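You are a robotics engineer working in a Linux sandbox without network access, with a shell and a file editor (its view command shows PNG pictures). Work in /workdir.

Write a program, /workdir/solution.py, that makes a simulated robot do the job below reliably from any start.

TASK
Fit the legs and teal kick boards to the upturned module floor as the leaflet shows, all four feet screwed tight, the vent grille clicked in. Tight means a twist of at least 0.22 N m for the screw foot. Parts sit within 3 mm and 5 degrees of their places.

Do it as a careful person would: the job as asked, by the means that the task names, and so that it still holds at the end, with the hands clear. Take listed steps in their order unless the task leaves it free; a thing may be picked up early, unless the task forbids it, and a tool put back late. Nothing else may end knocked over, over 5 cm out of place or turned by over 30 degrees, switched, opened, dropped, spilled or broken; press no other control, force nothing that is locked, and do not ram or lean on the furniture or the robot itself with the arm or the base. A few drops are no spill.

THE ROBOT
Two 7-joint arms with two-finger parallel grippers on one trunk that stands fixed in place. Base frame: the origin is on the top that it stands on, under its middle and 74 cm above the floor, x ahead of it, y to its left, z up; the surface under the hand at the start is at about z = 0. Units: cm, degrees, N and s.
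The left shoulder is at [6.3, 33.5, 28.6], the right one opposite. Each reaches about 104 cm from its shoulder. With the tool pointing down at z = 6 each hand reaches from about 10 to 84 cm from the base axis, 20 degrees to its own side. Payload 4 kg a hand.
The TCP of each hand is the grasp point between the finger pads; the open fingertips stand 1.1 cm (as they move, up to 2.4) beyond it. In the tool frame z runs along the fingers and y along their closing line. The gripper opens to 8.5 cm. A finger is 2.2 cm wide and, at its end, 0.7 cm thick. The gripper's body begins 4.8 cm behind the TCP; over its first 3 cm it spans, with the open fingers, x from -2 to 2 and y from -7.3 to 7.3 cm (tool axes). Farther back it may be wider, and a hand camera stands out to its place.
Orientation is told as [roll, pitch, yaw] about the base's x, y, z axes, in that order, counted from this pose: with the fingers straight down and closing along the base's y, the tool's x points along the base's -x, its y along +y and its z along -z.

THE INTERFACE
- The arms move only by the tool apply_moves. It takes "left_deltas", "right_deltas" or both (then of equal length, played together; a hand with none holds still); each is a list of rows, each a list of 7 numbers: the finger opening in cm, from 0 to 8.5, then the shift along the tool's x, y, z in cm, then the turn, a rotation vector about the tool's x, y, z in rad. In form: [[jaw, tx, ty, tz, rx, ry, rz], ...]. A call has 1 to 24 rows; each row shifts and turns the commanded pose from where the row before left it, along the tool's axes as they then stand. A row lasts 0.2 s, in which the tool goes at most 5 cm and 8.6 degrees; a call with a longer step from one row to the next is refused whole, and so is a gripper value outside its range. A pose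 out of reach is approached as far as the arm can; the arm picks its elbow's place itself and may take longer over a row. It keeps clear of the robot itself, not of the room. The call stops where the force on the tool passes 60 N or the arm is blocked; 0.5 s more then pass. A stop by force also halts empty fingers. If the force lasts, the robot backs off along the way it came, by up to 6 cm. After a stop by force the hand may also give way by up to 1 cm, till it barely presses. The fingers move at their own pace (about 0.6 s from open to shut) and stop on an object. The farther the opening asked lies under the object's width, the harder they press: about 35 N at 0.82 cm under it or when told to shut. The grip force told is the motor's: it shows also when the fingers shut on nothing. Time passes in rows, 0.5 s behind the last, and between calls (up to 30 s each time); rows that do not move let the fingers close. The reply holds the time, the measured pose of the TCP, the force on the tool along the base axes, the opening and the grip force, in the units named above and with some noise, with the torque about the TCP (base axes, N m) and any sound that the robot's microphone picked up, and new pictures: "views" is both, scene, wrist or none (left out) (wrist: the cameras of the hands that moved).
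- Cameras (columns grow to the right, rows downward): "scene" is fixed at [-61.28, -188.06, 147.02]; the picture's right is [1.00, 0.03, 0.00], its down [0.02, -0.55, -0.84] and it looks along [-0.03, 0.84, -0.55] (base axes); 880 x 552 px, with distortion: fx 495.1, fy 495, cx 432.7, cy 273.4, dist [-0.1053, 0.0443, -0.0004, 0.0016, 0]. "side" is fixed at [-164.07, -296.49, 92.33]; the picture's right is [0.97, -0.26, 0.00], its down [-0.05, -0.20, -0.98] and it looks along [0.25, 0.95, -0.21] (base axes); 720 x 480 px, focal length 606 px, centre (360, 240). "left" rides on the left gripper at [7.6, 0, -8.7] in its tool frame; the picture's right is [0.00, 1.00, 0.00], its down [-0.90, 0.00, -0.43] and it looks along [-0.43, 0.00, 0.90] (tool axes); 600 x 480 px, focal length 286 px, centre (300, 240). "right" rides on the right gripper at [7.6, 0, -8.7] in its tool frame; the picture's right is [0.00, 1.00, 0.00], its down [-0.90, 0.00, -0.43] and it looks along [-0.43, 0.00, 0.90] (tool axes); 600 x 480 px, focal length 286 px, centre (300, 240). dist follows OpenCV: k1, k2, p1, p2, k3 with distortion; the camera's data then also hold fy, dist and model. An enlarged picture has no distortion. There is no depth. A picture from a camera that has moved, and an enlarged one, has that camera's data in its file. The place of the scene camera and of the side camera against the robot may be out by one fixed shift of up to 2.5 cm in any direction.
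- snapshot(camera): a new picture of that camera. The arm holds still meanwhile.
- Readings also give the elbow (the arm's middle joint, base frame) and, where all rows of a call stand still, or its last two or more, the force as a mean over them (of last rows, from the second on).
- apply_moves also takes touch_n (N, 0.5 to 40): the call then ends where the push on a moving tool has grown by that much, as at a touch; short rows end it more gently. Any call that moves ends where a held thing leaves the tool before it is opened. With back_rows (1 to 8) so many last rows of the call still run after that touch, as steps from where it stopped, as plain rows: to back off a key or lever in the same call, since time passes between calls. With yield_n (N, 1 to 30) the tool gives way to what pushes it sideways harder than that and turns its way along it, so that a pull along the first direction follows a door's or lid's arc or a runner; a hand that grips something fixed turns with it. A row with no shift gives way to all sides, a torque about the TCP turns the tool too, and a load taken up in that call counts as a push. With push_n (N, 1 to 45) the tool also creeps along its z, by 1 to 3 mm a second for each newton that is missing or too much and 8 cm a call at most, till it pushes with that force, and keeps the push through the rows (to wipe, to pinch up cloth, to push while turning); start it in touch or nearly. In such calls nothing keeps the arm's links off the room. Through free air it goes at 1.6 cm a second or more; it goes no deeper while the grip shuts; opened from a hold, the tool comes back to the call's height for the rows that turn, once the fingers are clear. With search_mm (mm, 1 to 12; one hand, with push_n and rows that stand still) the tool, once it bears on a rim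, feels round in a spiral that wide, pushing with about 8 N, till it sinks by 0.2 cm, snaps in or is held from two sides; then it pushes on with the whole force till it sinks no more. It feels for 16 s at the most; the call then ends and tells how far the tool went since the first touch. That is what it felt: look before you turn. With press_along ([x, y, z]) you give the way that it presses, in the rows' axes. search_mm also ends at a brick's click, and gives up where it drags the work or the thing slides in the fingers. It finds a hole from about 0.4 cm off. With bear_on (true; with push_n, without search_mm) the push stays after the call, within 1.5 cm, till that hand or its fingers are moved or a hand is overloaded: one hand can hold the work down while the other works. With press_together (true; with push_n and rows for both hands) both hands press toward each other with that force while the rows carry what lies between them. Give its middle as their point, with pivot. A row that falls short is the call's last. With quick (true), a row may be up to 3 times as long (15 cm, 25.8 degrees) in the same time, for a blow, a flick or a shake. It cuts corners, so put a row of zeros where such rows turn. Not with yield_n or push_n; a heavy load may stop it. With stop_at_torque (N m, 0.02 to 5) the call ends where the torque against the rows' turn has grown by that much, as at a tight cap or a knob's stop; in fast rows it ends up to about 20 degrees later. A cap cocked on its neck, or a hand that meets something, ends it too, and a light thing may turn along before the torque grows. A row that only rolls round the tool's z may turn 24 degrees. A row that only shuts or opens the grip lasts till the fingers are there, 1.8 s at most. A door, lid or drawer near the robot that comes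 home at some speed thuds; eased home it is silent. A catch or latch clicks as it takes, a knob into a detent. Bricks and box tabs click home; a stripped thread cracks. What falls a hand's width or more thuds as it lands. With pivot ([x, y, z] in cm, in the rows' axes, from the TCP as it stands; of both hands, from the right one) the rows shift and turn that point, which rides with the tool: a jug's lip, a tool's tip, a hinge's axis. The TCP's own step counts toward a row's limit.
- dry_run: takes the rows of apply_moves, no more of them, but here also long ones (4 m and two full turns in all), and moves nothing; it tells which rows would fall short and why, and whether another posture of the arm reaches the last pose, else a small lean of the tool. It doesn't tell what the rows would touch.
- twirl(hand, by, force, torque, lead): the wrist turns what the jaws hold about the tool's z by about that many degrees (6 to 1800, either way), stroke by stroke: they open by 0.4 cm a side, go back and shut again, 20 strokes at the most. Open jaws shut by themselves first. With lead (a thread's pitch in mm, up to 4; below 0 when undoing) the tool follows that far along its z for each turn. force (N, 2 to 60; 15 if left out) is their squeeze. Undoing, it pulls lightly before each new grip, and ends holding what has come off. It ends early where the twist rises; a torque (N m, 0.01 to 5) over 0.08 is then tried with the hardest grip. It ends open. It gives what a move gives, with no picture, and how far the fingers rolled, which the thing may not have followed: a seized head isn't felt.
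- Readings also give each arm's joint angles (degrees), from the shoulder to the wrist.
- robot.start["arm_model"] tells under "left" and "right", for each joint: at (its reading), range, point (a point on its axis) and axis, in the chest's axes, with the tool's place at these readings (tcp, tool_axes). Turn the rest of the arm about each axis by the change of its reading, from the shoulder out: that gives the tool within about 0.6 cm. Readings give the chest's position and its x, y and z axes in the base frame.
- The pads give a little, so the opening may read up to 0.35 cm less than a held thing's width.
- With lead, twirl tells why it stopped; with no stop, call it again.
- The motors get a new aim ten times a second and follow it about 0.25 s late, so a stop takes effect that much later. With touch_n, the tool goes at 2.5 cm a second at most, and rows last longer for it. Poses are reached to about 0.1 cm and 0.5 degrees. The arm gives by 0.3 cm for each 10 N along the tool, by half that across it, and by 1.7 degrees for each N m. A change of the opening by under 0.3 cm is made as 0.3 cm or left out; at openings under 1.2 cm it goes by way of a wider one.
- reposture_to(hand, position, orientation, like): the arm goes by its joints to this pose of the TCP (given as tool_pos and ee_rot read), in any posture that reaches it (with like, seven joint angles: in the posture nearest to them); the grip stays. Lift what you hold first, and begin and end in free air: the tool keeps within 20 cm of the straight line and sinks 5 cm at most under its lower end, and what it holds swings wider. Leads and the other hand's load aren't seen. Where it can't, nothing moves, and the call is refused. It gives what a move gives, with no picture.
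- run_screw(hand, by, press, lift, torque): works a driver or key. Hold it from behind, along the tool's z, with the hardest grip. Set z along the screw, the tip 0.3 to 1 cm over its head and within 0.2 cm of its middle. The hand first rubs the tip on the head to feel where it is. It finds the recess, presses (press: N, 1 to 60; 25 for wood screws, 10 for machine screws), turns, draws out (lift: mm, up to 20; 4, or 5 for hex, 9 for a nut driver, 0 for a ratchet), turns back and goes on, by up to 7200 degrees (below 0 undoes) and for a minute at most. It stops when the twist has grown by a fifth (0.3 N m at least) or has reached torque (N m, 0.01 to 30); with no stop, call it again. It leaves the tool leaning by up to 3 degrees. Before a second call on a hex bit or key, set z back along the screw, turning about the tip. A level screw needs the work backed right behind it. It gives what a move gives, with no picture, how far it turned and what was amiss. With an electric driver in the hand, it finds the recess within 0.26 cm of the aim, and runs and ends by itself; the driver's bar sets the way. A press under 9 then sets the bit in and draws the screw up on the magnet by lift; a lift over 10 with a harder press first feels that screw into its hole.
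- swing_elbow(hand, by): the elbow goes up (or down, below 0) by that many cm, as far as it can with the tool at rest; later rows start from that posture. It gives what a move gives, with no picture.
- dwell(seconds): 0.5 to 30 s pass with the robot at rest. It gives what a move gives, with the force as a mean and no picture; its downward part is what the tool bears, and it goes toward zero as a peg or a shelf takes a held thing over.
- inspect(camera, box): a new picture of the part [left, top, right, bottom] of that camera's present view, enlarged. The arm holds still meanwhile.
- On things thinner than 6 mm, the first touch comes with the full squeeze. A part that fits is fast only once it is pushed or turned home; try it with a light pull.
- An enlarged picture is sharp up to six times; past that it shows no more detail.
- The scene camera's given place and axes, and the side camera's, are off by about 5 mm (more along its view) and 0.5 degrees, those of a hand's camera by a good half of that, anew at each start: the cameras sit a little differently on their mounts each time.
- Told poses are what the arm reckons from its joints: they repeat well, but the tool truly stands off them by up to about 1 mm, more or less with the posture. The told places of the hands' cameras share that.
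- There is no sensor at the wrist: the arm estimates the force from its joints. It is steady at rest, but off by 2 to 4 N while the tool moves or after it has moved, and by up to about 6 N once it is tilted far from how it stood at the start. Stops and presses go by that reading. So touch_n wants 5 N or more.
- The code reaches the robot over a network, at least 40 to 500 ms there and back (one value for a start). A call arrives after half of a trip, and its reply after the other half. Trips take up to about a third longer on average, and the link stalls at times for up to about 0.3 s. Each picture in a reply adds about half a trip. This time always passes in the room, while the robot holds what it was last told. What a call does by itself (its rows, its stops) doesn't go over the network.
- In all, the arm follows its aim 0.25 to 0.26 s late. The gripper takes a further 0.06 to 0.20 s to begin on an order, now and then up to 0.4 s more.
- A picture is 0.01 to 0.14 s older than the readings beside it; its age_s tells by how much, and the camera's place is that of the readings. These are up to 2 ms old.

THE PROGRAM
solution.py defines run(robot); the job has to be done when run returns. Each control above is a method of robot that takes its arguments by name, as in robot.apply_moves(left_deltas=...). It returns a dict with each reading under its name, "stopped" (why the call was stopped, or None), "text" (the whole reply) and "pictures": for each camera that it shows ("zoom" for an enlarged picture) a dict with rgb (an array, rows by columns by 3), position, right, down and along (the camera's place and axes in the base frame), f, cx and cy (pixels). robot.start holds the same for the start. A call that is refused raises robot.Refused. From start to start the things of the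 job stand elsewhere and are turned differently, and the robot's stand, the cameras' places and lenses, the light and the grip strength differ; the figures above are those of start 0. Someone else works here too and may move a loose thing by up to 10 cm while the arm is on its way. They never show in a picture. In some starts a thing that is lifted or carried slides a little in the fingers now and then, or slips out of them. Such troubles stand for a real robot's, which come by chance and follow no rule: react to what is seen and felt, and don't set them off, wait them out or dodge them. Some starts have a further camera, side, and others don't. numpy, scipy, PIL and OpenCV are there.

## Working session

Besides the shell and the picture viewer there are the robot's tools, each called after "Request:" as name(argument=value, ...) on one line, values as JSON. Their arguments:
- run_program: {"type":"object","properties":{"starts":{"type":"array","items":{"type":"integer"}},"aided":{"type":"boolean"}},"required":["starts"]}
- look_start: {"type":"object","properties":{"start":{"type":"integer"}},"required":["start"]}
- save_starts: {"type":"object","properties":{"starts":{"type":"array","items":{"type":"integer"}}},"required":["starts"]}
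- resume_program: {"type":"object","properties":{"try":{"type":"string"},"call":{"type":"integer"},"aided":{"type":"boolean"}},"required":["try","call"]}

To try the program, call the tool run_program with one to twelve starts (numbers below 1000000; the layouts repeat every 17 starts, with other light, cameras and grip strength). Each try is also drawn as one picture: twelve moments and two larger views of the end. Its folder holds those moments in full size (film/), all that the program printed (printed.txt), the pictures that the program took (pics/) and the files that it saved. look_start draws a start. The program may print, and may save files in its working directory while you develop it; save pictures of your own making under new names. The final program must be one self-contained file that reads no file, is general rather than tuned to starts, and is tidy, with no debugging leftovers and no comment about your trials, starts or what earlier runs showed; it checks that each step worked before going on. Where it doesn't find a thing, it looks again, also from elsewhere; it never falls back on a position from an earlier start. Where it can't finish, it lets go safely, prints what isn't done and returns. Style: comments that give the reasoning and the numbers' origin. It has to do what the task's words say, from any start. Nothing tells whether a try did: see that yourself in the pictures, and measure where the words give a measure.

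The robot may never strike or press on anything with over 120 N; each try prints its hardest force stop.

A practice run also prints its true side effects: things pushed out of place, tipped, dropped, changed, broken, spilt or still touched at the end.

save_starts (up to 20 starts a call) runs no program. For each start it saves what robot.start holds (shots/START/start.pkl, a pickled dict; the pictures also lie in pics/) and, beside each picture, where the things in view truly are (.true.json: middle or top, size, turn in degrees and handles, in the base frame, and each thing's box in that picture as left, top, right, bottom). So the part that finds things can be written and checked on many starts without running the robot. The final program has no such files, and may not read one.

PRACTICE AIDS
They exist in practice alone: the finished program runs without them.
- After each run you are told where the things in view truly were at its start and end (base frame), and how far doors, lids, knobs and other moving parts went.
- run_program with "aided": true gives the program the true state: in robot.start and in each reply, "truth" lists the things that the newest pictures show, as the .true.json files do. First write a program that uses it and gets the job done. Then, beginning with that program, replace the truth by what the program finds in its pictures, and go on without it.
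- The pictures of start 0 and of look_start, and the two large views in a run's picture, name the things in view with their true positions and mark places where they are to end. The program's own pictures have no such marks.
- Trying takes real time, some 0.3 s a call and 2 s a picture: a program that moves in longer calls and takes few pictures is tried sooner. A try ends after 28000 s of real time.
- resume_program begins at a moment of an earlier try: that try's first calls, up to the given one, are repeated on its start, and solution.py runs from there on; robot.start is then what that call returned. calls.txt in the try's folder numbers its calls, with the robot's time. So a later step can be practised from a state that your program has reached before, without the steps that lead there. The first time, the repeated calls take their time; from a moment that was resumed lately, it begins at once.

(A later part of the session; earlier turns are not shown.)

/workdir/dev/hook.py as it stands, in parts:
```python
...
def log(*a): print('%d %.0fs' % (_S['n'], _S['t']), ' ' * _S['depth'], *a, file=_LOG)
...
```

Request:
run_program(starts=[1,2,3,4,5,6,7,8,9,10,13,15])

```text
start 1: the program ran to its end; ended at 1423 s after 396 calls; force stops 0; side effects: plinth foot2 is still touched; picture: runs/021_start1/film.png
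truly, at the start (base frame, cm): plinth leg middle [29.5, -18.8, 2.8], turned -166.0 degrees; plinth leg middle [32.0, -27.2, 2.8], turned 24.0 degrees; plinth leg middle [25.5, -6.4, 2.8], turned 67.0 degrees; plinth leg middle [40.7, -3.8, 2.8], turned 172.0 degrees; short kick board middle [34.5, 38.0, 3.4], turned 0.0 degrees; short kick board middle [34.5, 47.0, 3.4], turned 0.0 degrees; long kick board middle [35.9, 63.8, 2.9], turned -167.0 degrees; screw foot middle [23.6, -34.9, 1.1], turned -135.0 degrees; screw foot middle [47.2, -21.2, 1.1], turned 2.0 degrees; screw foot middle [10.6, -19.5, 1.1], turned 35.0 degrees; screw foot middle [13.4, -6.3, 1.1], turned 60.0 degrees; vent grille middle [40.4, -18.1, 2.0], turned -82.0 degrees; plinth leaflet middle [62.4, 9.3, 13.3], turned -90.0 degrees; module floor middle [32.5, 15.0, 4.3], turned -90.0 degrees
truly, at the end (base frame, cm): plinth leg middle [38.2, 5.4, 4.6], turned -150.0 degrees; plinth leg middle [26.6, 5.4, 4.6], turned 65.0 degrees; plinth leg middle [38.2, 24.5, 4.6], turned 68.0 degrees; plinth leg middle [26.6, 24.4, 4.6], turned -158.0 degrees; short kick board middle [32.4, 4.0, 4.7], turned 0.0 degrees; short kick board middle [32.4, 25.9, 4.7], turned -180.0 degrees; long kick board middle [25.4, 14.9, 4.7], turned -90.0 degrees; screw foot middle [26.7, 5.5, 8.4], turned -172.0 degrees; screw foot middle [38.3, 24.5, 8.4], turned 18.0 degrees; screw foot middle [31.2, -32.9, 9.3], turned -156.0 degrees; screw foot middle [38.3, 5.5, 8.4], turned 15.0 degrees; vent grille middle [40.4, -18.1, 2.0], turned -82.0 degrees
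[60] the leg is not where it was.
[389] the foot did not go in.
[396] something is in the way of the foot.
[396] there is no place to put the foot.
[396] there is no place to put the foot.
[396] there is no place to put the foot.
[396]  in fit_part
    raise Setback(f'the {kind.name} could not be fitted')
<run_path>.Setback: the foot could not be fitted

start 2: the program ran to its end; ended at 231 s after 108 calls; force stops 0; side effects: none; picture: runs/021_start2/film.png
truly, at the start (base frame, cm): plinth leg middle [53.1, -17.7, 2.8], turned 1.0 degrees; plinth leg middle [26.8, 2.4, 2.8], turned 179.0 degrees; plinth leg middle [29.5, -15.1, 2.8], turned 139.0 degrees; plinth leg middle [41.7, 1.7, 2.8], turned -142.0 degrees; short kick board middle [34.5, 48.0, 3.4], turned 0.0 degrees; short kick board middle [34.5, 57.0, 3.4], turned 0.0 degrees; long kick board middle [35.5, 65.8, 3.4], turned 0.0 degrees; screw foot middle [47.7, 23.7, 1.1], turned 133.0 degrees; screw foot middle [11.5, 13.4, 1.1], turned 171.0 degrees; screw foot middle [10.4, -8.8, 1.1], turned -176.0 degrees; screw foot middle [49.0, 2.0, 1.1], turned -78.0 degrees; vent grille middle [47.9, -9.3, 0.9], turned 8.0 degrees; plinth leaflet middle [62.4, 21.0, 13.3], turned -90.0 degrees; module floor middle [32.5, 25.0, 4.3], turned -90.0 degrees
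truly, at the end (base frame, cm): plinth leg middle [38.3, 15.6, 4.6], turned 45.0 degrees; plinth leg middle [26.8, 2.4, 2.8], turned 179.0 degrees; plinth leg middle [26.8, 15.5, 4.6], turned 171.0 degrees; plinth leg middle [41.7, 1.7, 2.8], turned -142.0 degrees; short kick board middle [34.5, 48.0, 3.4], turned 0.0 degrees; short kick board middle [34.5, 57.0, 3.4], turned 0.0 degrees; long kick board middle [35.5, 65.8, 3.4], turned 0.0 degrees; screw foot middle [47.7, 23.7, 1.1], turned 133.0 degrees; screw foot middle [11.5, 13.4, 1.1], turned 171.0 degrees; screw foot middle [10.4, -8.8, 1.1], turned -176.0 degrees; screw foot middle [49.0, 2.0, 1.1], turned -78.0 degrees; vent grille middle [47.9, -9.3, 0.9], turned 8.0 degrees; module floor middle [32.5, 25.0, 4.3], turned -90.0 degrees; plinth leaflet middle [62.4, 21.0, 13.3], turned -90.0 degrees
[86] the left hand did not get there (out of reach).
[88] the left hand did not get there (out of reach).
[90] the left hand did not get there (out of reach).
[92] the left hand did not get there (out of reach).
[94] the left hand did not get there (out of reach).
[96] the left hand did not get there (out of reach).
[108] , in fit_part
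    raise Setback(f'the {kind.name} could not be fitted')
<run_path>.Setback: the leg could not be fitted

start 3: the program ran to its end; ended at 1618 s after 388 calls; force stops 0; side effects: none; picture: runs/021_start3/film.png
truly, at the start (base frame, cm): plinth leg middle [14.0, -24.7, 2.8], turned 37.0 degrees; plinth leg middle [4.7, -19.6, 2.8], turned 108.0 degrees; plinth leg middle [35.2, -23.8, 2.8], turned 110.0 degrees; short kick board middle [34.5, 18.0, 3.4], turned 0.0 degrees; short kick board middle [34.5, 27.0, 3.4], turned 0.0 degrees; long kick board middle [35.5, 35.8, 3.4], turned 0.0 degrees; screw foot middle [44.8, -30.9, 1.1], turned -16.0 degrees; screw foot middle [50.1, -47.8, 1.1], turned 84.0 degrees; screw foot middle [33.0, -38.3, 1.1], turned 36.0 degrees; vent grille middle [32.9, -51.2, 0.9], turned 25.0 degrees; plinth leaflet middle [59.3, -9.3, 13.3], turned -91.0 degrees; module floor middle [32.5, -5.0, 4.3], turned -90.0 degrees
truly, at the end (base frame, cm): plinth leg middle [26.6, -14.5, 4.6], turned 36.0 degrees; plinth leg middle [26.6, 4.5, 4.6], turned 138.0 degrees; plinth leg middle [38.3, 4.6, 4.6], turned 153.0 degrees; plinth leg middle [38.2, -14.5, 4.6], turned 126.0 degrees; short kick board middle [32.5, 6.0, 4.7], turned -180.0 degrees; short kick board middle [32.4, -15.9, 4.7], turned 0.0 degrees; long kick board middle [25.5, -5.0, 4.7], turned -90.0 degrees; screw foot middle [38.2, 4.5, 8.4], turned 155.0 degrees; screw foot middle [38.3, -14.5, 8.4], turned 138.0 degrees; screw foot middle [26.7, -14.5, 8.4], turned 69.0 degrees; screw foot middle [26.6, 4.5, 8.4], turned 14.0 degrees; vent grille middle [23.2, -5.0, 5.7], turned 90.0 degrees

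start 4: the program ran to its end; ended at 1514 s after 385 calls; force stops 0; side effects: none; picture: runs/021_start4/film.png
truly, at the start (base frame, cm): plinth leg middle [21.0, -49.5, 2.8], turned 56.0 degrees; plinth leg middle [26.5, -32.9, 2.8], turned 109.0 degrees; plinth leg middle [19.3, -41.2, 2.8], turned -47.0 degrees; plinth leg middle [36.4, -24.2, 2.8], turned -100.0 degrees; short kick board middle [34.5, 18.0, 3.4], turned 0.0 degrees; short kick board middle [34.5, 27.0, 3.4], turned 0.0 degrees; long kick board middle [42.9, 42.1, 2.9], turned -22.0 degrees; screw foot middle [44.3, -27.6, 1.1], turned 166.0 degrees; screw foot middle [13.6, -13.7, 1.1], turned -78.0 degrees; screw foot middle [37.5, -35.0, 1.1], turned 38.0 degrees; screw foot middle [46.5, -8.1, 1.1], turned -10.0 degrees; vent grille middle [33.0, -46.8, 0.9], turned 140.0 degrees; plinth leaflet middle [62.7, -12.4, 13.3], turned -90.0 degrees; module floor middle [32.5, -5.0, 4.3], turned -90.0 degrees
truly, at the end (base frame, cm): plinth leg middle [26.6, -14.5, 4.6], turned 146.0 degrees; plinth leg middle [26.6, 4.5, 4.6], turned 161.0 degrees; plinth leg middle [38.2, 4.5, 4.6], turned 87.0 degrees; plinth leg middle [38.2, -14.5, 4.6], turned -84.0 degrees; short kick board middle [32.5, 5.9, 4.7], turned 180.0 degrees; short kick board middle [32.4, -15.9, 4.7], turned 0.0 degrees; long kick board middle [25.4, -5.1, 4.7], turned -90.0 degrees; screw foot middle [38.2, -14.5, 8.4], turned 179.0 degrees; screw foot middle [26.6, 4.5, 8.4], turned -40.0 degrees; screw foot middle [38.2, 4.5, 8.4], turned 75.0 degrees; screw foot middle [26.6, -14.5, 8.4], turned -88.0 degrees; vent grille middle [23.1, -5.1, 5.7], turned 90.0 degrees
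[59] the leg is not where it was.

start 5: the program ran to its end; ended at 1518 s after 381 calls; force stops 0; side effects: none; picture: runs/021_start5/film.png
truly, at the start (base frame, cm): plinth leg middle [43.4, -30.3, 2.8], turned -93.0 degrees; plinth leg middle [17.3, -39.5, 2.8], turned 30.0 degrees; plinth leg middle [39.0, -39.1, 2.8], turned 76.0 degrees; plinth leg middle [34.8, -50.6, 2.8], turned 86.0 degrees; short kick board middle [34.5, 18.0, 3.4], turned 0.0 degrees; short kick board middle [34.5, 27.0, 3.4], turned 0.0 degrees; long kick board middle [27.9, 36.4, 2.9], turned 177.0 degrees; screw foot middle [53.3, -49.4, 1.1], turned 167.0 degrees; screw foot middle [12.3, -3.4, 1.1], turned -170.0 degrees; screw foot middle [36.8, -23.0, 1.1], turned 91.0 degrees; screw foot middle [47.2, -16.1, 1.1], turned 47.0 degrees; vent grille middle [6.1, -20.4, 0.9], turned 59.0 degrees; module floor middle [32.5, -5.0, 4.3], turned -90.0 degrees; plinth leaflet middle [62.5, -9.2, 13.3], turned -91.0 degrees
truly, at the end (base frame, cm): plinth leg middle [26.6, 4.5, 4.6], turned -34.0 degrees; plinth leg middle [26.6, -14.5, 4.6], turned 105.0 degrees; plinth leg middle [38.3, -14.5, 4.6], turned 122.0 degrees; plinth leg middle [38.2, 4.6, 4.6], turned 158.0 degrees; short kick board middle [32.4, 5.9, 4.7], turned -180.0 degrees; short kick board middle [32.5, -15.9, 4.7], turned 0.0 degrees; long kick board middle [25.4, -5.1, 4.7], turned -90.0 degrees; screw foot middle [38.3, 4.5, 8.4], turned -156.0 degrees; screw foot middle [26.7, 4.5, 8.4], turned 129.0 degrees; screw foot middle [26.7, -14.5, 8.4], turned 125.0 degrees; screw foot middle [38.3, -14.5, 8.4], turned 41.0 degrees; vent grille middle [23.2, -5.1, 5.7], turned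 90.0 degrees
[274] the foot is not where it was.

start 6: the program ran to its end; ended at 1561 s after 455 calls; force stops 0; side effects: none; picture: runs/021_start6/film.png
truly, at the start (base frame, cm): plinth leg middle [46.2, -18.7, 2.8], turned 171.0 degrees; plinth leg middle [30.7, -28.2, 2.8], turned 101.0 degrees; plinth leg middle [17.2, -14.2, 2.8], turned 44.0 degrees; plinth leg middle [37.6, -45.7, 2.8], turned 59.0 degrees; short kick board middle [34.5, 18.0, 3.4], turned 0.0 degrees; short kick board middle [47.3, 31.5, 2.9], turned -23.0 degrees; long kick board middle [34.5, 45.8, 2.9], turned -6.0 degrees; screw foot middle [43.8, -34.7, 1.1], turned -125.0 degrees; screw foot middle [25.3, -43.3, 1.1], turned 107.0 degrees; screw foot middle [23.3, -31.1, 1.1], turned 81.0 degrees; vent grille middle [40.6, -25.7, 0.9], turned 25.0 degrees; module floor middle [32.5, -5.0, 4.3], turned -90.0 degrees; plinth leaflet middle [60.7, 0.1, 13.3], turned -88.0 degrees
truly, at the end (base frame, cm): plinth leg middle [26.6, 4.4, 4.6], turned -173.0 degrees; plinth leg middle [26.7, -14.6, 4.6], turned 132.0 degrees; plinth leg middle [38.3, 4.5, 4.6], turned 29.0 degrees; plinth leg middle [38.3, -14.6, 4.6], turned 102.0 degrees; short kick board middle [32.4, 5.9, 4.7], turned -180.0 degrees; short kick board middle [32.5, -16.0, 4.7], turned 0.0 degrees; long kick board middle [25.5, -5.2, 4.7], turned -90.0 degrees; screw foot middle [38.3, 4.5, 8.4], turned -86.0 degrees; screw foot middle [26.7, -14.5, 8.4], turned 167.0 degrees; screw foot middle [38.3, -14.5, 8.4], turned 60.0 degrees; screw foot middle [26.7, 4.5, 8.4], turned -177.0 degrees; vent grille middle [23.2, -5.2, 5.7], turned -90.0 degrees
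[409] the grille did not go in.

start 7: the program ran to its end; ended at 213 s after 48 calls; force stops 0; side effects: none; picture: runs/021_start7/film.png
truly, at the start (base frame, cm): plinth leg middle [7.2, -11.7, 2.8], turned 103.0 degrees; plinth leg middle [17.4, -32.1, 2.8], turned -26.0 degrees; plinth leg middle [38.1, -15.0, 2.8], turned 13.0 degrees; plinth leg middle [53.0, -18.6, 2.8], turned 140.0 degrees; short kick board middle [34.5, 38.0, 3.4], turned 0.0 degrees; short kick board middle [34.5, 47.0, 3.4], turned 0.0 degrees; long kick board middle [35.5, 55.8, 3.4], turned 0.0 degrees; screw foot middle [36.5, -27.5, 1.1], turned -17.0 degrees; screw foot middle [16.4, -6.3, 1.1], turned -15.0 degrees; screw foot middle [18.6, 4.2, 1.1], turned -89.0 degrees; vent grille middle [46.5, -6.7, 0.9], turned 86.0 degrees; module floor middle [32.5, 15.0, 4.3], turned -90.0 degrees; plinth leaflet middle [62.4, 11.0, 13.3], turned -90.0 degrees
truly, at the end (base frame, cm): plinth leg middle [7.2, -11.7, 2.8], turned 103.0 degrees; plinth leg middle [17.4, -32.1, 2.8], turned -26.0 degrees; plinth leg middle [38.1, -15.0, 2.8], turned 13.0 degrees; plinth leg middle [53.0, -18.6, 2.8], turned 140.0 degrees; short kick board middle [34.5, 38.0, 3.4], turned 0.0 degrees; short kick board middle [34.5, 47.0, 3.4], turned 0.0 degrees; long kick board middle [35.5, 55.8, 3.4], turned 0.0 degrees; screw foot middle [36.5, -27.5, 1.1], turned -17.0 degrees; screw foot middle [16.4, -6.3, 1.1], turned -15.0 degrees; screw foot middle [18.6, 4.2, 1.1], turned -89.0 degrees; screw foot middle [12.5, -24.0, 1.1], turned -44.0 degrees; vent grille middle [46.5, -6.7, 0.9], turned 86.0 degrees
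[37] no free way for the right hand.
[38] no free way for the right hand.
[39] no free way for the right hand.
[40] no free way for the right hand.
[41] no free way for the right hand.
[42] no free way for the right hand.
[48] , in fit_part
    raise Setback(f'the {kind.name} could not be fitted')
<run_path>.Setback: the leg could not be fitted

start 8: the program ran to its end; ended at 1183 s after 300 calls; force stops 0; side effects: none; picture: runs/021_start8/film.png
truly, at the start (base frame, cm): plinth leg middle [31.0, -31.6, 2.8], turned -22.0 degrees; plinth leg middle [26.1, -45.6, 2.8], turned 52.0 degrees; plinth leg middle [18.3, -43.7, 2.8], turned -69.0 degrees; plinth leg middle [36.9, -45.7, 2.8], turned -147.0 degrees; short kick board middle [34.5, 13.0, 3.4], turned 0.0 degrees; short kick board middle [34.5, 22.0, 3.4], turned 0.0 degrees; long kick board middle [41.9, 31.8, 2.9], turned 175.0 degrees; screw foot middle [23.4, -56.7, 1.1], turned 170.0 degrees; screw foot middle [42.5, -30.3, 1.1], turned -161.0 degrees; screw foot middle [53.1, -38.0, 1.1], turned 29.0 degrees; screw foot middle [43.6, -40.1, 1.1], turned 1.0 degrees; vent grille middle [17.5, -35.1, 0.9], turned 1.0 degrees; plinth leaflet middle [60.2, -9.6, 13.3], turned -90.0 degrees; module floor middle [32.5, -10.0, 4.3], turned -90.0 degrees
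truly, at the end (base frame, cm): plinth leg middle [26.6, -0.6, 4.6], turned 39.0 degrees; plinth leg middle [26.6, -19.6, 4.6], turned 112.0 degrees; plinth leg middle [38.3, -19.6, 4.6], turned 22.0 degrees; plinth leg middle [38.3, -0.6, 4.6], turned -86.0 degrees; short kick board middle [32.4, 0.9, 4.7], turned 179.0 degrees; short kick board middle [32.5, -21.0, 4.7], turned 0.0 degrees; long kick board middle [25.4, -10.1, 4.7], turned -90.0 degrees; screw foot middle [26.7, -0.6, 8.4], turned -164.0 degrees; screw foot middle [38.3, -0.6, 8.4], turned -176.0 degrees; screw foot middle [53.1, -38.0, 1.1], turned 29.0 degrees; screw foot middle [38.3, -19.6, 8.4], turned 44.0 degrees; vent grille middle [17.5, -35.1, 0.9], turned 1.0 degrees; module floor middle [32.5, -10.1, 4.3], turned -90.0 degrees; plinth leaflet middle [60.2, -9.6, 13.3], turned -90.0 degrees
[289] no free way for the right hand.
[290] no free way for the right hand.
[291] no free way for the right hand.
[292] no free way for the right hand.
[293] no free way for the right hand.
[294] no free way for the right hand.
[300]  in fit_part
    raise Setback(f'the {kind.name} could not be fitted')
<run_path>.Setback: the foot could not be fitted

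start 9: the program ran to its end; ended at 1412 s after 374 calls; force stops 0; side effects: none; picture: runs/021_start9/film.png
truly, at the start (base frame, cm): plinth leg middle [17.2, -20.7, 2.8], turned -47.0 degrees; plinth leg middle [46.0, -30.6, 2.8], turned -37.0 degrees; plinth leg middle [27.9, -52.0, 2.8], turned 171.0 degrees; plinth leg middle [45.2, -52.2, 2.8], turned -161.0 degrees; short kick board middle [34.5, 18.0, 3.4], turned 0.0 degrees; short kick board middle [34.5, 27.0, 3.4], turned 0.0 degrees; long kick board middle [41.8, 38.1, 2.9], turned -173.0 degrees; screw foot middle [44.0, -23.6, 1.1], turned 78.0 degrees; screw foot middle [47.8, -13.3, 1.1], turned 97.0 degrees; screw foot middle [19.1, -38.2, 1.1], turned -162.0 degrees; screw foot middle [30.7, -29.5, 1.1], turned 170.0 degrees; vent grille middle [44.1, -42.6, 2.0], turned -114.0 degrees; module floor middle [32.5, -5.0, 4.3], turned -90.0 degrees; plinth leaflet middle [62.4, -9.0, 13.3], turned -90.0 degrees
truly, at the end (base frame, cm): plinth leg middle [26.7, -14.6, 4.6], turned -37.0 degrees; plinth leg middle [38.3, -14.5, 4.6], turned -37.0 degrees; plinth leg middle [38.3, 4.5, 4.6], turned -99.0 degrees; plinth leg middle [26.6, 4.4, 4.6], turned -68.0 degrees; short kick board middle [32.4, 5.9, 4.7], turned -180.0 degrees; short kick board middle [32.5, -16.0, 4.7], turned 0.0 degrees; long kick board middle [25.5, -5.0, 4.7], turned -90.0 degrees; screw foot middle [38.3, 4.4, 8.4], turned 153.0 degrees; screw foot middle [38.3, -14.6, 8.4], turned -28.0 degrees; screw foot middle [26.7, 4.4, 8.4], turned 110.0 degrees; screw foot middle [26.7, -14.6, 8.4], turned -157.0 degrees; vent grille middle [23.2, -5.0, 5.7], turned -90.0 degrees

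start 10: the program ran to its end; ended at 252 s after 116 calls; force stops 0; side effects: none; picture: runs/021_start10/film.png
truly, at the start (base frame, cm): plinth leg middle [45.9, -43.7, 2.8], turned 134.0 degrees; plinth leg middle [2.8, -20.5, 2.8], turned 77.0 degrees; plinth leg middle [46.6, -27.8, 2.8], turned 151.0 degrees; plinth leg middle [21.6, -42.3, 2.8], turned -60.0 degrees; short kick board middle [34.5, 18.0, 3.4], turned 0.0 degrees; short kick board middle [34.5, 27.0, 3.4], turned 0.0 degrees; long kick board middle [35.5, 35.8, 3.4], turned 0.0 degrees; screw foot middle [46.7, 2.2, 1.1], turned -97.0 degrees; screw foot middle [47.2, -16.4, 1.1], turned -60.0 degrees; screw foot middle [25.9, -29.5, 1.1], turned 57.0 degrees; screw foot middle [37.6, -54.6, 1.1], turned -95.0 degrees; vent grille middle [38.5, -35.2, 0.9], turned 80.0 degrees; plinth leaflet middle [62.4, -9.0, 13.3], turned -90.0 degrees; module floor middle [32.5, -5.0, 4.3], turned -90.0 degrees
truly, at the end (base frame, cm): plinth leg middle [38.3, -14.4, 4.6], turned 180.0 degrees; plinth leg middle [2.8, -20.5, 2.8], turned 77.0 degrees; plinth leg middle [26.7, 4.5, 4.6], turned 180.0 degrees; plinth leg middle [26.7, -14.5, 4.6], turned 16.0 degrees; short kick board middle [34.5, 18.0, 3.4], turned 0.0 degrees; short kick board middle [34.5, 27.0, 3.4], turned 0.0 degrees; long kick board middle [35.5, 35.8, 3.4], turned 0.0 degrees; screw foot middle [46.7, 2.2, 1.1], turned -97.0 degrees; screw foot middle [47.2, -16.4, 1.1], turned -60.0 degrees; screw foot middle [25.9, -29.5, 1.1], turned 57.0 degrees; screw foot middle [37.6, -54.6, 1.1], turned -95.0 degrees; vent grille middle [38.5, -35.2, 0.9], turned 80.0 degrees; module floor middle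 [32.5, -5.0, 4.3], turned -90.0 degrees; plinth leaflet middle [62.4, -9.0, 13.3], turned -90.0 degrees
[105] no free way for the right hand.
[106] no free way for the right hand.
[107] no free way for the right hand.
[108] no free way for the right hand.
[109] no free way for the right hand.
[110] no free way for the right hand.
[116] , in fit_part
    raise Setback(f'the {kind.name} could not be fitted')
<run_path>.Setback: the leg could not be fitted

start 13: the program ran to its end; ended at 994 s after 295 calls; force stops 0; side effects: none; picture: runs/021_start13/film.png
truly, at the start (base frame, cm): plinth leg middle [23.1, 4.7, 2.8], turned -65.0 degrees; plinth leg middle [39.4, 0.8, 2.8], turned -42.0 degrees; plinth leg middle [54.3, -5.1, 2.8], turned -106.0 degrees; plinth leg middle [14.7, -21.0, 2.8], turned -31.0 degrees; short kick board middle [34.5, 48.0, 3.4], turned 0.0 degrees; short kick board middle [34.5, 57.0, 3.4], turned 0.0 degrees; long kick board middle [35.5, 65.8, 3.4], turned 0.0 degrees; screw foot middle [13.9, 18.5, 1.1], turned -68.0 degrees; screw foot middle [24.9, -4.0, 1.1], turned -3.0 degrees; screw foot middle [8.6, 10.4, 1.1], turned 73.0 degrees; screw foot middle [45.0, -8.9, 1.1], turned 116.0 degrees; vent grille middle [46.7, -19.2, 0.9], turned -116.0 degrees; plinth leaflet middle [61.9, 21.8, 13.3], turned -88.0 degrees; module floor middle [32.5, 25.0, 4.3], turned -90.0 degrees
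truly, at the end (base frame, cm): plinth leg middle [38.4, 15.4, 4.6], turned -35.0 degrees; plinth leg middle [38.3, 34.4, 4.6], turned 4.0 degrees; plinth leg middle [26.8, 15.4, 4.6], turned 62.0 degrees; plinth leg middle [26.7, 34.4, 4.6], turned -112.0 degrees; short kick board middle [32.7, 14.0, 4.7], turned 0.0 degrees; short kick board middle [32.5, 35.8, 4.7], turned 180.0 degrees; long kick board middle [25.7, 24.8, 4.7], turned -90.0 degrees; screw foot middle [13.9, 18.5, 1.1], turned -68.0 degrees; screw foot middle [38.3, 34.5, 8.4], turned -39.0 degrees; screw foot middle [8.6, 10.4, 1.1], turned 73.0 degrees; screw foot middle [38.4, 15.5, 8.4], turned 100.0 degrees; vent grille middle [46.7, -19.2, 0.9], turned -116.0 degrees
[284] no free way for the right hand.
[285] no free way for the right hand.
[286] no free way for the right hand.
[287] no free way for the right hand.
[288] no free way for the right hand.
[289] no free way for the right hand.
[295]  in fit_part
    raise Setback(f'the {kind.name} could not be fitted')
<run_path>.Setback: the foot could not be fitted

start 15: the program ran to its end; ended at 520 s after 267 calls; force stops 0; side effects: none; picture: runs/021_start15/film.png
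truly, at the start (base frame, cm): plinth leg middle [36.5, -45.3, 2.8], turned 41.0 degrees; plinth leg middle [31.9, -54.2, 2.8], turned -54.0 degrees; plinth leg middle [35.9, -70.7, 2.8], turned -68.0 degrees; plinth leg middle [43.7, -54.6, 2.8], turned -90.0 degrees; short kick board middle [21.2, -0.4, 2.9], turned -112.0 degrees; short kick board middle [43.8, 0.9, 2.9], turned -96.0 degrees; long kick board middle [43.2, 15.3, 2.9], turned 177.0 degrees; screw foot middle [36.2, -61.7, 1.1], turned -108.0 degrees; screw foot middle [21.6, -53.1, 1.1], turned 177.0 degrees; screw foot middle [47.7, -37.6, 1.1], turned -31.0 degrees; screw foot middle [23.6, -62.0, 1.1], turned 157.0 degrees; vent grille middle [6.8, -54.9, 0.9], turned 84.0 degrees; plinth leaflet middle [62.4, -29.0, 13.3], turned -90.0 degrees; module floor middle [32.5, -25.0, 4.3], turned -90.0 degrees
truly, at the end (base frame, cm): plinth leg middle [38.3, -15.4, 4.6], turned 89.0 degrees; plinth leg middle [38.4, -34.5, 4.6], turned -10.0 degrees; plinth leg middle [26.7, -15.4, 4.6], turned -23.0 degrees; plinth leg middle [32.7, -47.7, 1.6], turned -140.0 degrees; short kick board middle [21.2, -0.4, 2.9], turned -112.0 degrees; short kick board middle [43.8, 0.9, 2.9], turned -96.0 degrees; long kick board middle [43.2, 15.3, 2.9], turned 177.0 degrees; screw foot middle [36.2, -61.7, 1.1], turned -108.0 degrees; screw foot middle [21.6, -53.1, 1.1], turned 177.0 degrees; screw foot middle [47.7, -37.6, 1.1], turned -31.0 degrees; screw foot middle [23.6, -62.0, 1.1], turned 157.0 degrees; vent grille middle [6.8, -54.9, 0.9], turned 84.0 degrees; module floor middle [32.5, -25.0, 4.3], turned -90.0 degrees; plinth leaflet middle [62.4, -29.0, 13.3], turned -90.0 degrees
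[85] the leg slipped out of the fingers.
[155] something is in the way of the leg.
[165] the left hand missed the leg.
[190] the left hand missed the leg.
[267] , in fit_part
    raise Setback(f'the {kind.name} could not be fitted')
<run_path>.Setback: the leg could not be fitted
```

```bash
cd /workdir; cat > dev/lg.sh <<'EOF'
#!/bin/bash
# lg.sh run from to [grep -v pattern]
awk -v a=$2 -v b=$3 '$1>=a && $1<=b' /workdir/runs/$1/log.txt | grep -v "update + \[\] - \[\]\|line_up\| insert\|  pick ${4:+\|$4}" | sed 's/ cpu [0-9.]*//; s/  */ /g; s/\[ /[/g; s/ \]/]/g; s/apply //; s/check_//' | cut -c1-${W:-200}
EOF
chmod +x dev/lg.sh; dev/lg.sh 021_start7 28 38; echo; dev/lg.sh 021_start8 286 289; echo; dev/lg.sh 021_start10 102 105; echo; dev/lg.sh 021_start13 282 284; echo; dev/lg.sh 021_start2 78 88; echo;  dev/lg.sh 021_start1 364 396
```

```text
28 54s travel l [32. 14.96 22.] [-35. 7. 116. -0. 57. -125.] [14. 8. -22. 115. 4. 57. -129.]
30 59s travel l [32. 14.96 19.] [-35. 10. 119. 0. 51. -35.] [3. 14. -38. 118. 11. 52. -47.]
32 63s travel l [32. 14.96 22.] [-35. 7. 116. -0. 56. 56.] [-16. 16. -61. 115. 16. 58. 38.]
34 66s travel l [32. 37.96 30.] [11. -5. 113. 0. 72. 101.] [-61. -6. -44. 112. -4. 73. 108.]
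35 66s update + [('leg', [17.4, -32.1, 2.8], 1.0), ('foot', [36.5, -27.5, 1.0], 1.0), ('foot', [12.5, -24.0, 1.0], 1.0), ('leg', [38.1, -14.9, 2.8], 1.0), ('grille', [46.6, -6.6, 0.9], 0.0), ('foot', 
35 66s === fit_part leg
35 66s choose [53.02 -18.59 2.8] right grip [0. 0. 4.99] [0. 0. -1.] q [17. 43. 96. -0. 41. -13.]
36 98s travel l [28. 63.02 32.] [54. 9. 94. -0. 77. 90.] [-77. 11. -28. 94. 5. 77. 84.]
37 99s PRINT Trying again: no free way for the right hand.
37 99s choose [53.02 -18.59 2.8] right grip [0. 0. 4.99] [0. 0. -1.] q [17. 43. 96. -0. 41. -13.]
38 110s PRINT Trying again: no free way for the right hand.
38 110s choose [53.02 -18.59 2.8] right grip [0. 0. 4.99] [0. 0. -1.] q [17. 43. 96. -0. 41. -13.]

286 1120s . r twirl 0 {'by': 1080, 'force': 15, 'torque': 0.65, 'lead': 1.25} [26.7 -0.61 10.37] F [-0.8 -1.3 0.8] w 6.0 the twist at the wrist rose to the torque asked for fingers rolled: 1.0 | strok
288 1122s floor m 0.62 [0.03 -0.01 -0.21]
288 1122s in_place foot True [0.04 -0.05 0.02 1.56]
288 1122s === fit_part foot
288 1122s choose [53.1 -37.95 1.05] right grip [0. 0. 2.92] [0. 0. -1.] q [-6. 43. 101. 0. 36. 54.]
289 1125s PRINT Trying again: no free way for the right hand.
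289 1125s choose [53.1 -37.95 1.05] right grip [0. 0. 2.92] [0. 0. -1.] q [-6. 43. 101. 0. 36. 54.]

104 196s floor m 0.84 [0.01 0.02 0.06]
104 196s in_place leg True [0.01 0.02 0.05 0.31]
104 196s === fit_part leg
104 196s choose [2.74 -20.54 2.8] right grip [-0.82 0. 5.22] [0.5 0. -0.87] q [122. 35. 138. -11. 38. -3.]
105 199s PRINT Trying again: no free way for the right hand.
105 199s choose [2.74 -20.54 2.8] right grip [-0.82 0. 5.22] [0.5 0. -0.87] q [122. 35. 138. -11. 38. -3.]

282 897s floor m 0.65 [-0.04 -0.03 -0.07]
282 897s in_place foot True [0.05 0.07 0.07 2.23]
282 897s === fit_part foot
282 897s choose [13.88 18.47 1.05] right grip [0. 0. 2.92] [0. 0. -1.] q [81. 47. 90. 0. 42. 21.]
283 905s travel l [28. 72.93 32.] [61. 20. 79. 0. 81. 18.] [-54. 20. 11. 79. -4. 81. 21.]
284 907s PRINT Trying again: no free way for the right hand.
284 907s choose [13.88 18.47 1.05] right grip [0. 0. 2.92] [0. 0. -1.] q [81. 47. 90. 0. 42. 21.]

78 167s . r 24 {'touch_n': 8.0} [26.76 15.58 8.22] F [0.5 1.4 -0.5] w 2.45 
79 168s . r 6 {'touch_n': 8.0} [26.81 15.53 6.85] F [0.3 -0.5 1.4] w 2.45 
80 169s hold m 0.76 d [0.02 0. -0.02] [-0.2 0.04 -0.] at [26.74 15.48 4.67]
83 173s floor m 0.86 [0. 0.01 0.05]
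83 173s in_place leg True [0.02 0.01 0.03 0.16]
83 173s === fit_part leg
83 173s choose [26.76 2.36 2.8] left grip [0. 0. 4.99] [0. 0. -1.] q [-56. 33. 120. 0. 27. 4.]
84 179s travel r [28. -23.02 32.] [25. -9. 112. -0. 77. 6.] [19. -9. -4. 112. -1. 77. -5.]
86 186s PRINT Trying again: the left hand did not get there (out of reach).
86 186s choose [26.76 2.36 2.8] left grip [0. 0. 4.99] [0. 0. -1.] q [-56. 33. 120. 0. 27. 4.]
88 190s PRINT Trying again: the left hand did not get there (out of reach).
88 190s choose [26.76 2.36 2.8] left grip [0. 0. 4.99] [0. 0. -1.] q [-56. 33. 120. 0. 27. 4.]

365 1352s travel r [31. -33.16 8.92] [-0. 17. 139. -1. 23. 0.] [10. 17. 13. 140. -9. 23. 11.]
366 1352s confirm 0.88 [0.05 -0. 0.]
368 1356s . r 9 {'touch_n': 10.0} [31.07 -33.17 2.91] F [0.3 -1.4 2.1] w 6.25 
371 1361s hold m 0.59 d [-0.03 0. -0.01] [0.04 0.11 -0.] at [31.02 -33.19 9.1]
372 1367s travel r [26.53 24.31 14.42] [70. 49. 62. 0. 70. 70.] [73. 49. 7. 62. -6. 70. -67.]
373 1368s hold m 0.49 d [0.06 0.03 -0.04] [-0.01 -0.18 0.] at [26.73 24.38 12.64]
376 1371s hold m 0.63 d [0.3 0. -0.17] [0.04 -14.93 0.] at [26.8 24.29 10.45]
376 1371s floor m 0.52 [-0. 0.15 -0.12]
380 1376s hold m 0.50 d [0. -0. 0.03] [0.05 0.1 0.01] at [26.5 24.55 10.24]
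380 1376s floor m 0.51 [0.07 0.04 0.13]
384 1382s . r 5 {'touch_n': 8.0} [25.85 24.51 11.29] F [-0.4 -1.7 2.1] w 4.28 stopped in row 5 (right hand): the force on the tool changed by as much as was asked; the commanded pose now l 
385 1384s . r 3 {'touch_n': 8.0} [25.85 24.51 11.29] F [-0.1 -1.2 1.5] w 4.28 stopped in row 3 (right hand): the force on the tool changed by as much as was asked; the commanded pose now l 
386 1401s . r 2 {'push_n': 8.0, 'search_mm': 3} [25.94 24.57 11.27] F [-4.7 -4.3 9.5] w 4.28 the right tool went since the first touch: [0.08, 0.03, -0.01]
387 1403s . r 3 {'touch_n': 8.0} [26.23 24.42 10.94] F [1.3 0. -2.3] w 4.25 stopped in row 3 (right hand): the force on the tool changed by as much as was asked; the commanded pose now l 
388 1404s hold m 0.52 d [-0.19 -0.03 -0.05] [0. 0.26 0.] at [26.81 24.47 9.62]
389 1405s PRINT Trying again: the foot did not go in.
389 1405s set_down right 
391 1412s . r swing 0 {'by': 20} [31.2 -32.38 10.65] F [-0.1 -1.3 1.6] w 4.25 
391 1412s travel r [31.28 -32.49 10.59] [14. 21. 130. -16. 41. 147.] [29. 21. 19. 131. 7. 40. -136.]
392 1413s hold m 0.62 d [-0.11 0.03 0.09] [-0.04 -9.74 -0.] at [30.92 -32.78 8.99]
393 1417s . r 13 {'touch_n': 12.0} [31.42 -32.39 4.61] F [-0.7 -1.7 2.1] w 4.25 
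394 1420s . r 9 {'touch_n': 8.0} [31.45 -32.36 2.99] F [0.7 -0.3 2.9] w 4.25 stopped in row 9 (right hand): the force on the tool changed by as much as was asked; the commanded pose now l 
395 1422s . r 2 {'touch_n': 8.0} [31.44 -32.37 2.94] F [1.3 -1.2 1.6] w 4.25 stopped in row 2 (right hand): the force on the tool changed by as much as was asked; the commanded pose now l 
396 1423s PRINT Trying again: something is in the way of the foot.
396 1423s PRINT Trying again: there is no place to put the foot.
396 1423s PRINT Trying again: there is no place to put the foot.
396 1423s PRINT Trying again: there is no place to put the foot.
396 1423s PRINT Trying again: there is no place to put the foot.
396 1423s PRINT Trying again: there is no place to put the foot.
396 1423s PRINT Trying again: there is no place to put the foot.
396 1423s PRINT Trying again: there is no place to put the foot.
396 1423s PRINT Trying again: there is no place to put the foot.
396 1423s Traceback (most recent call last):
```

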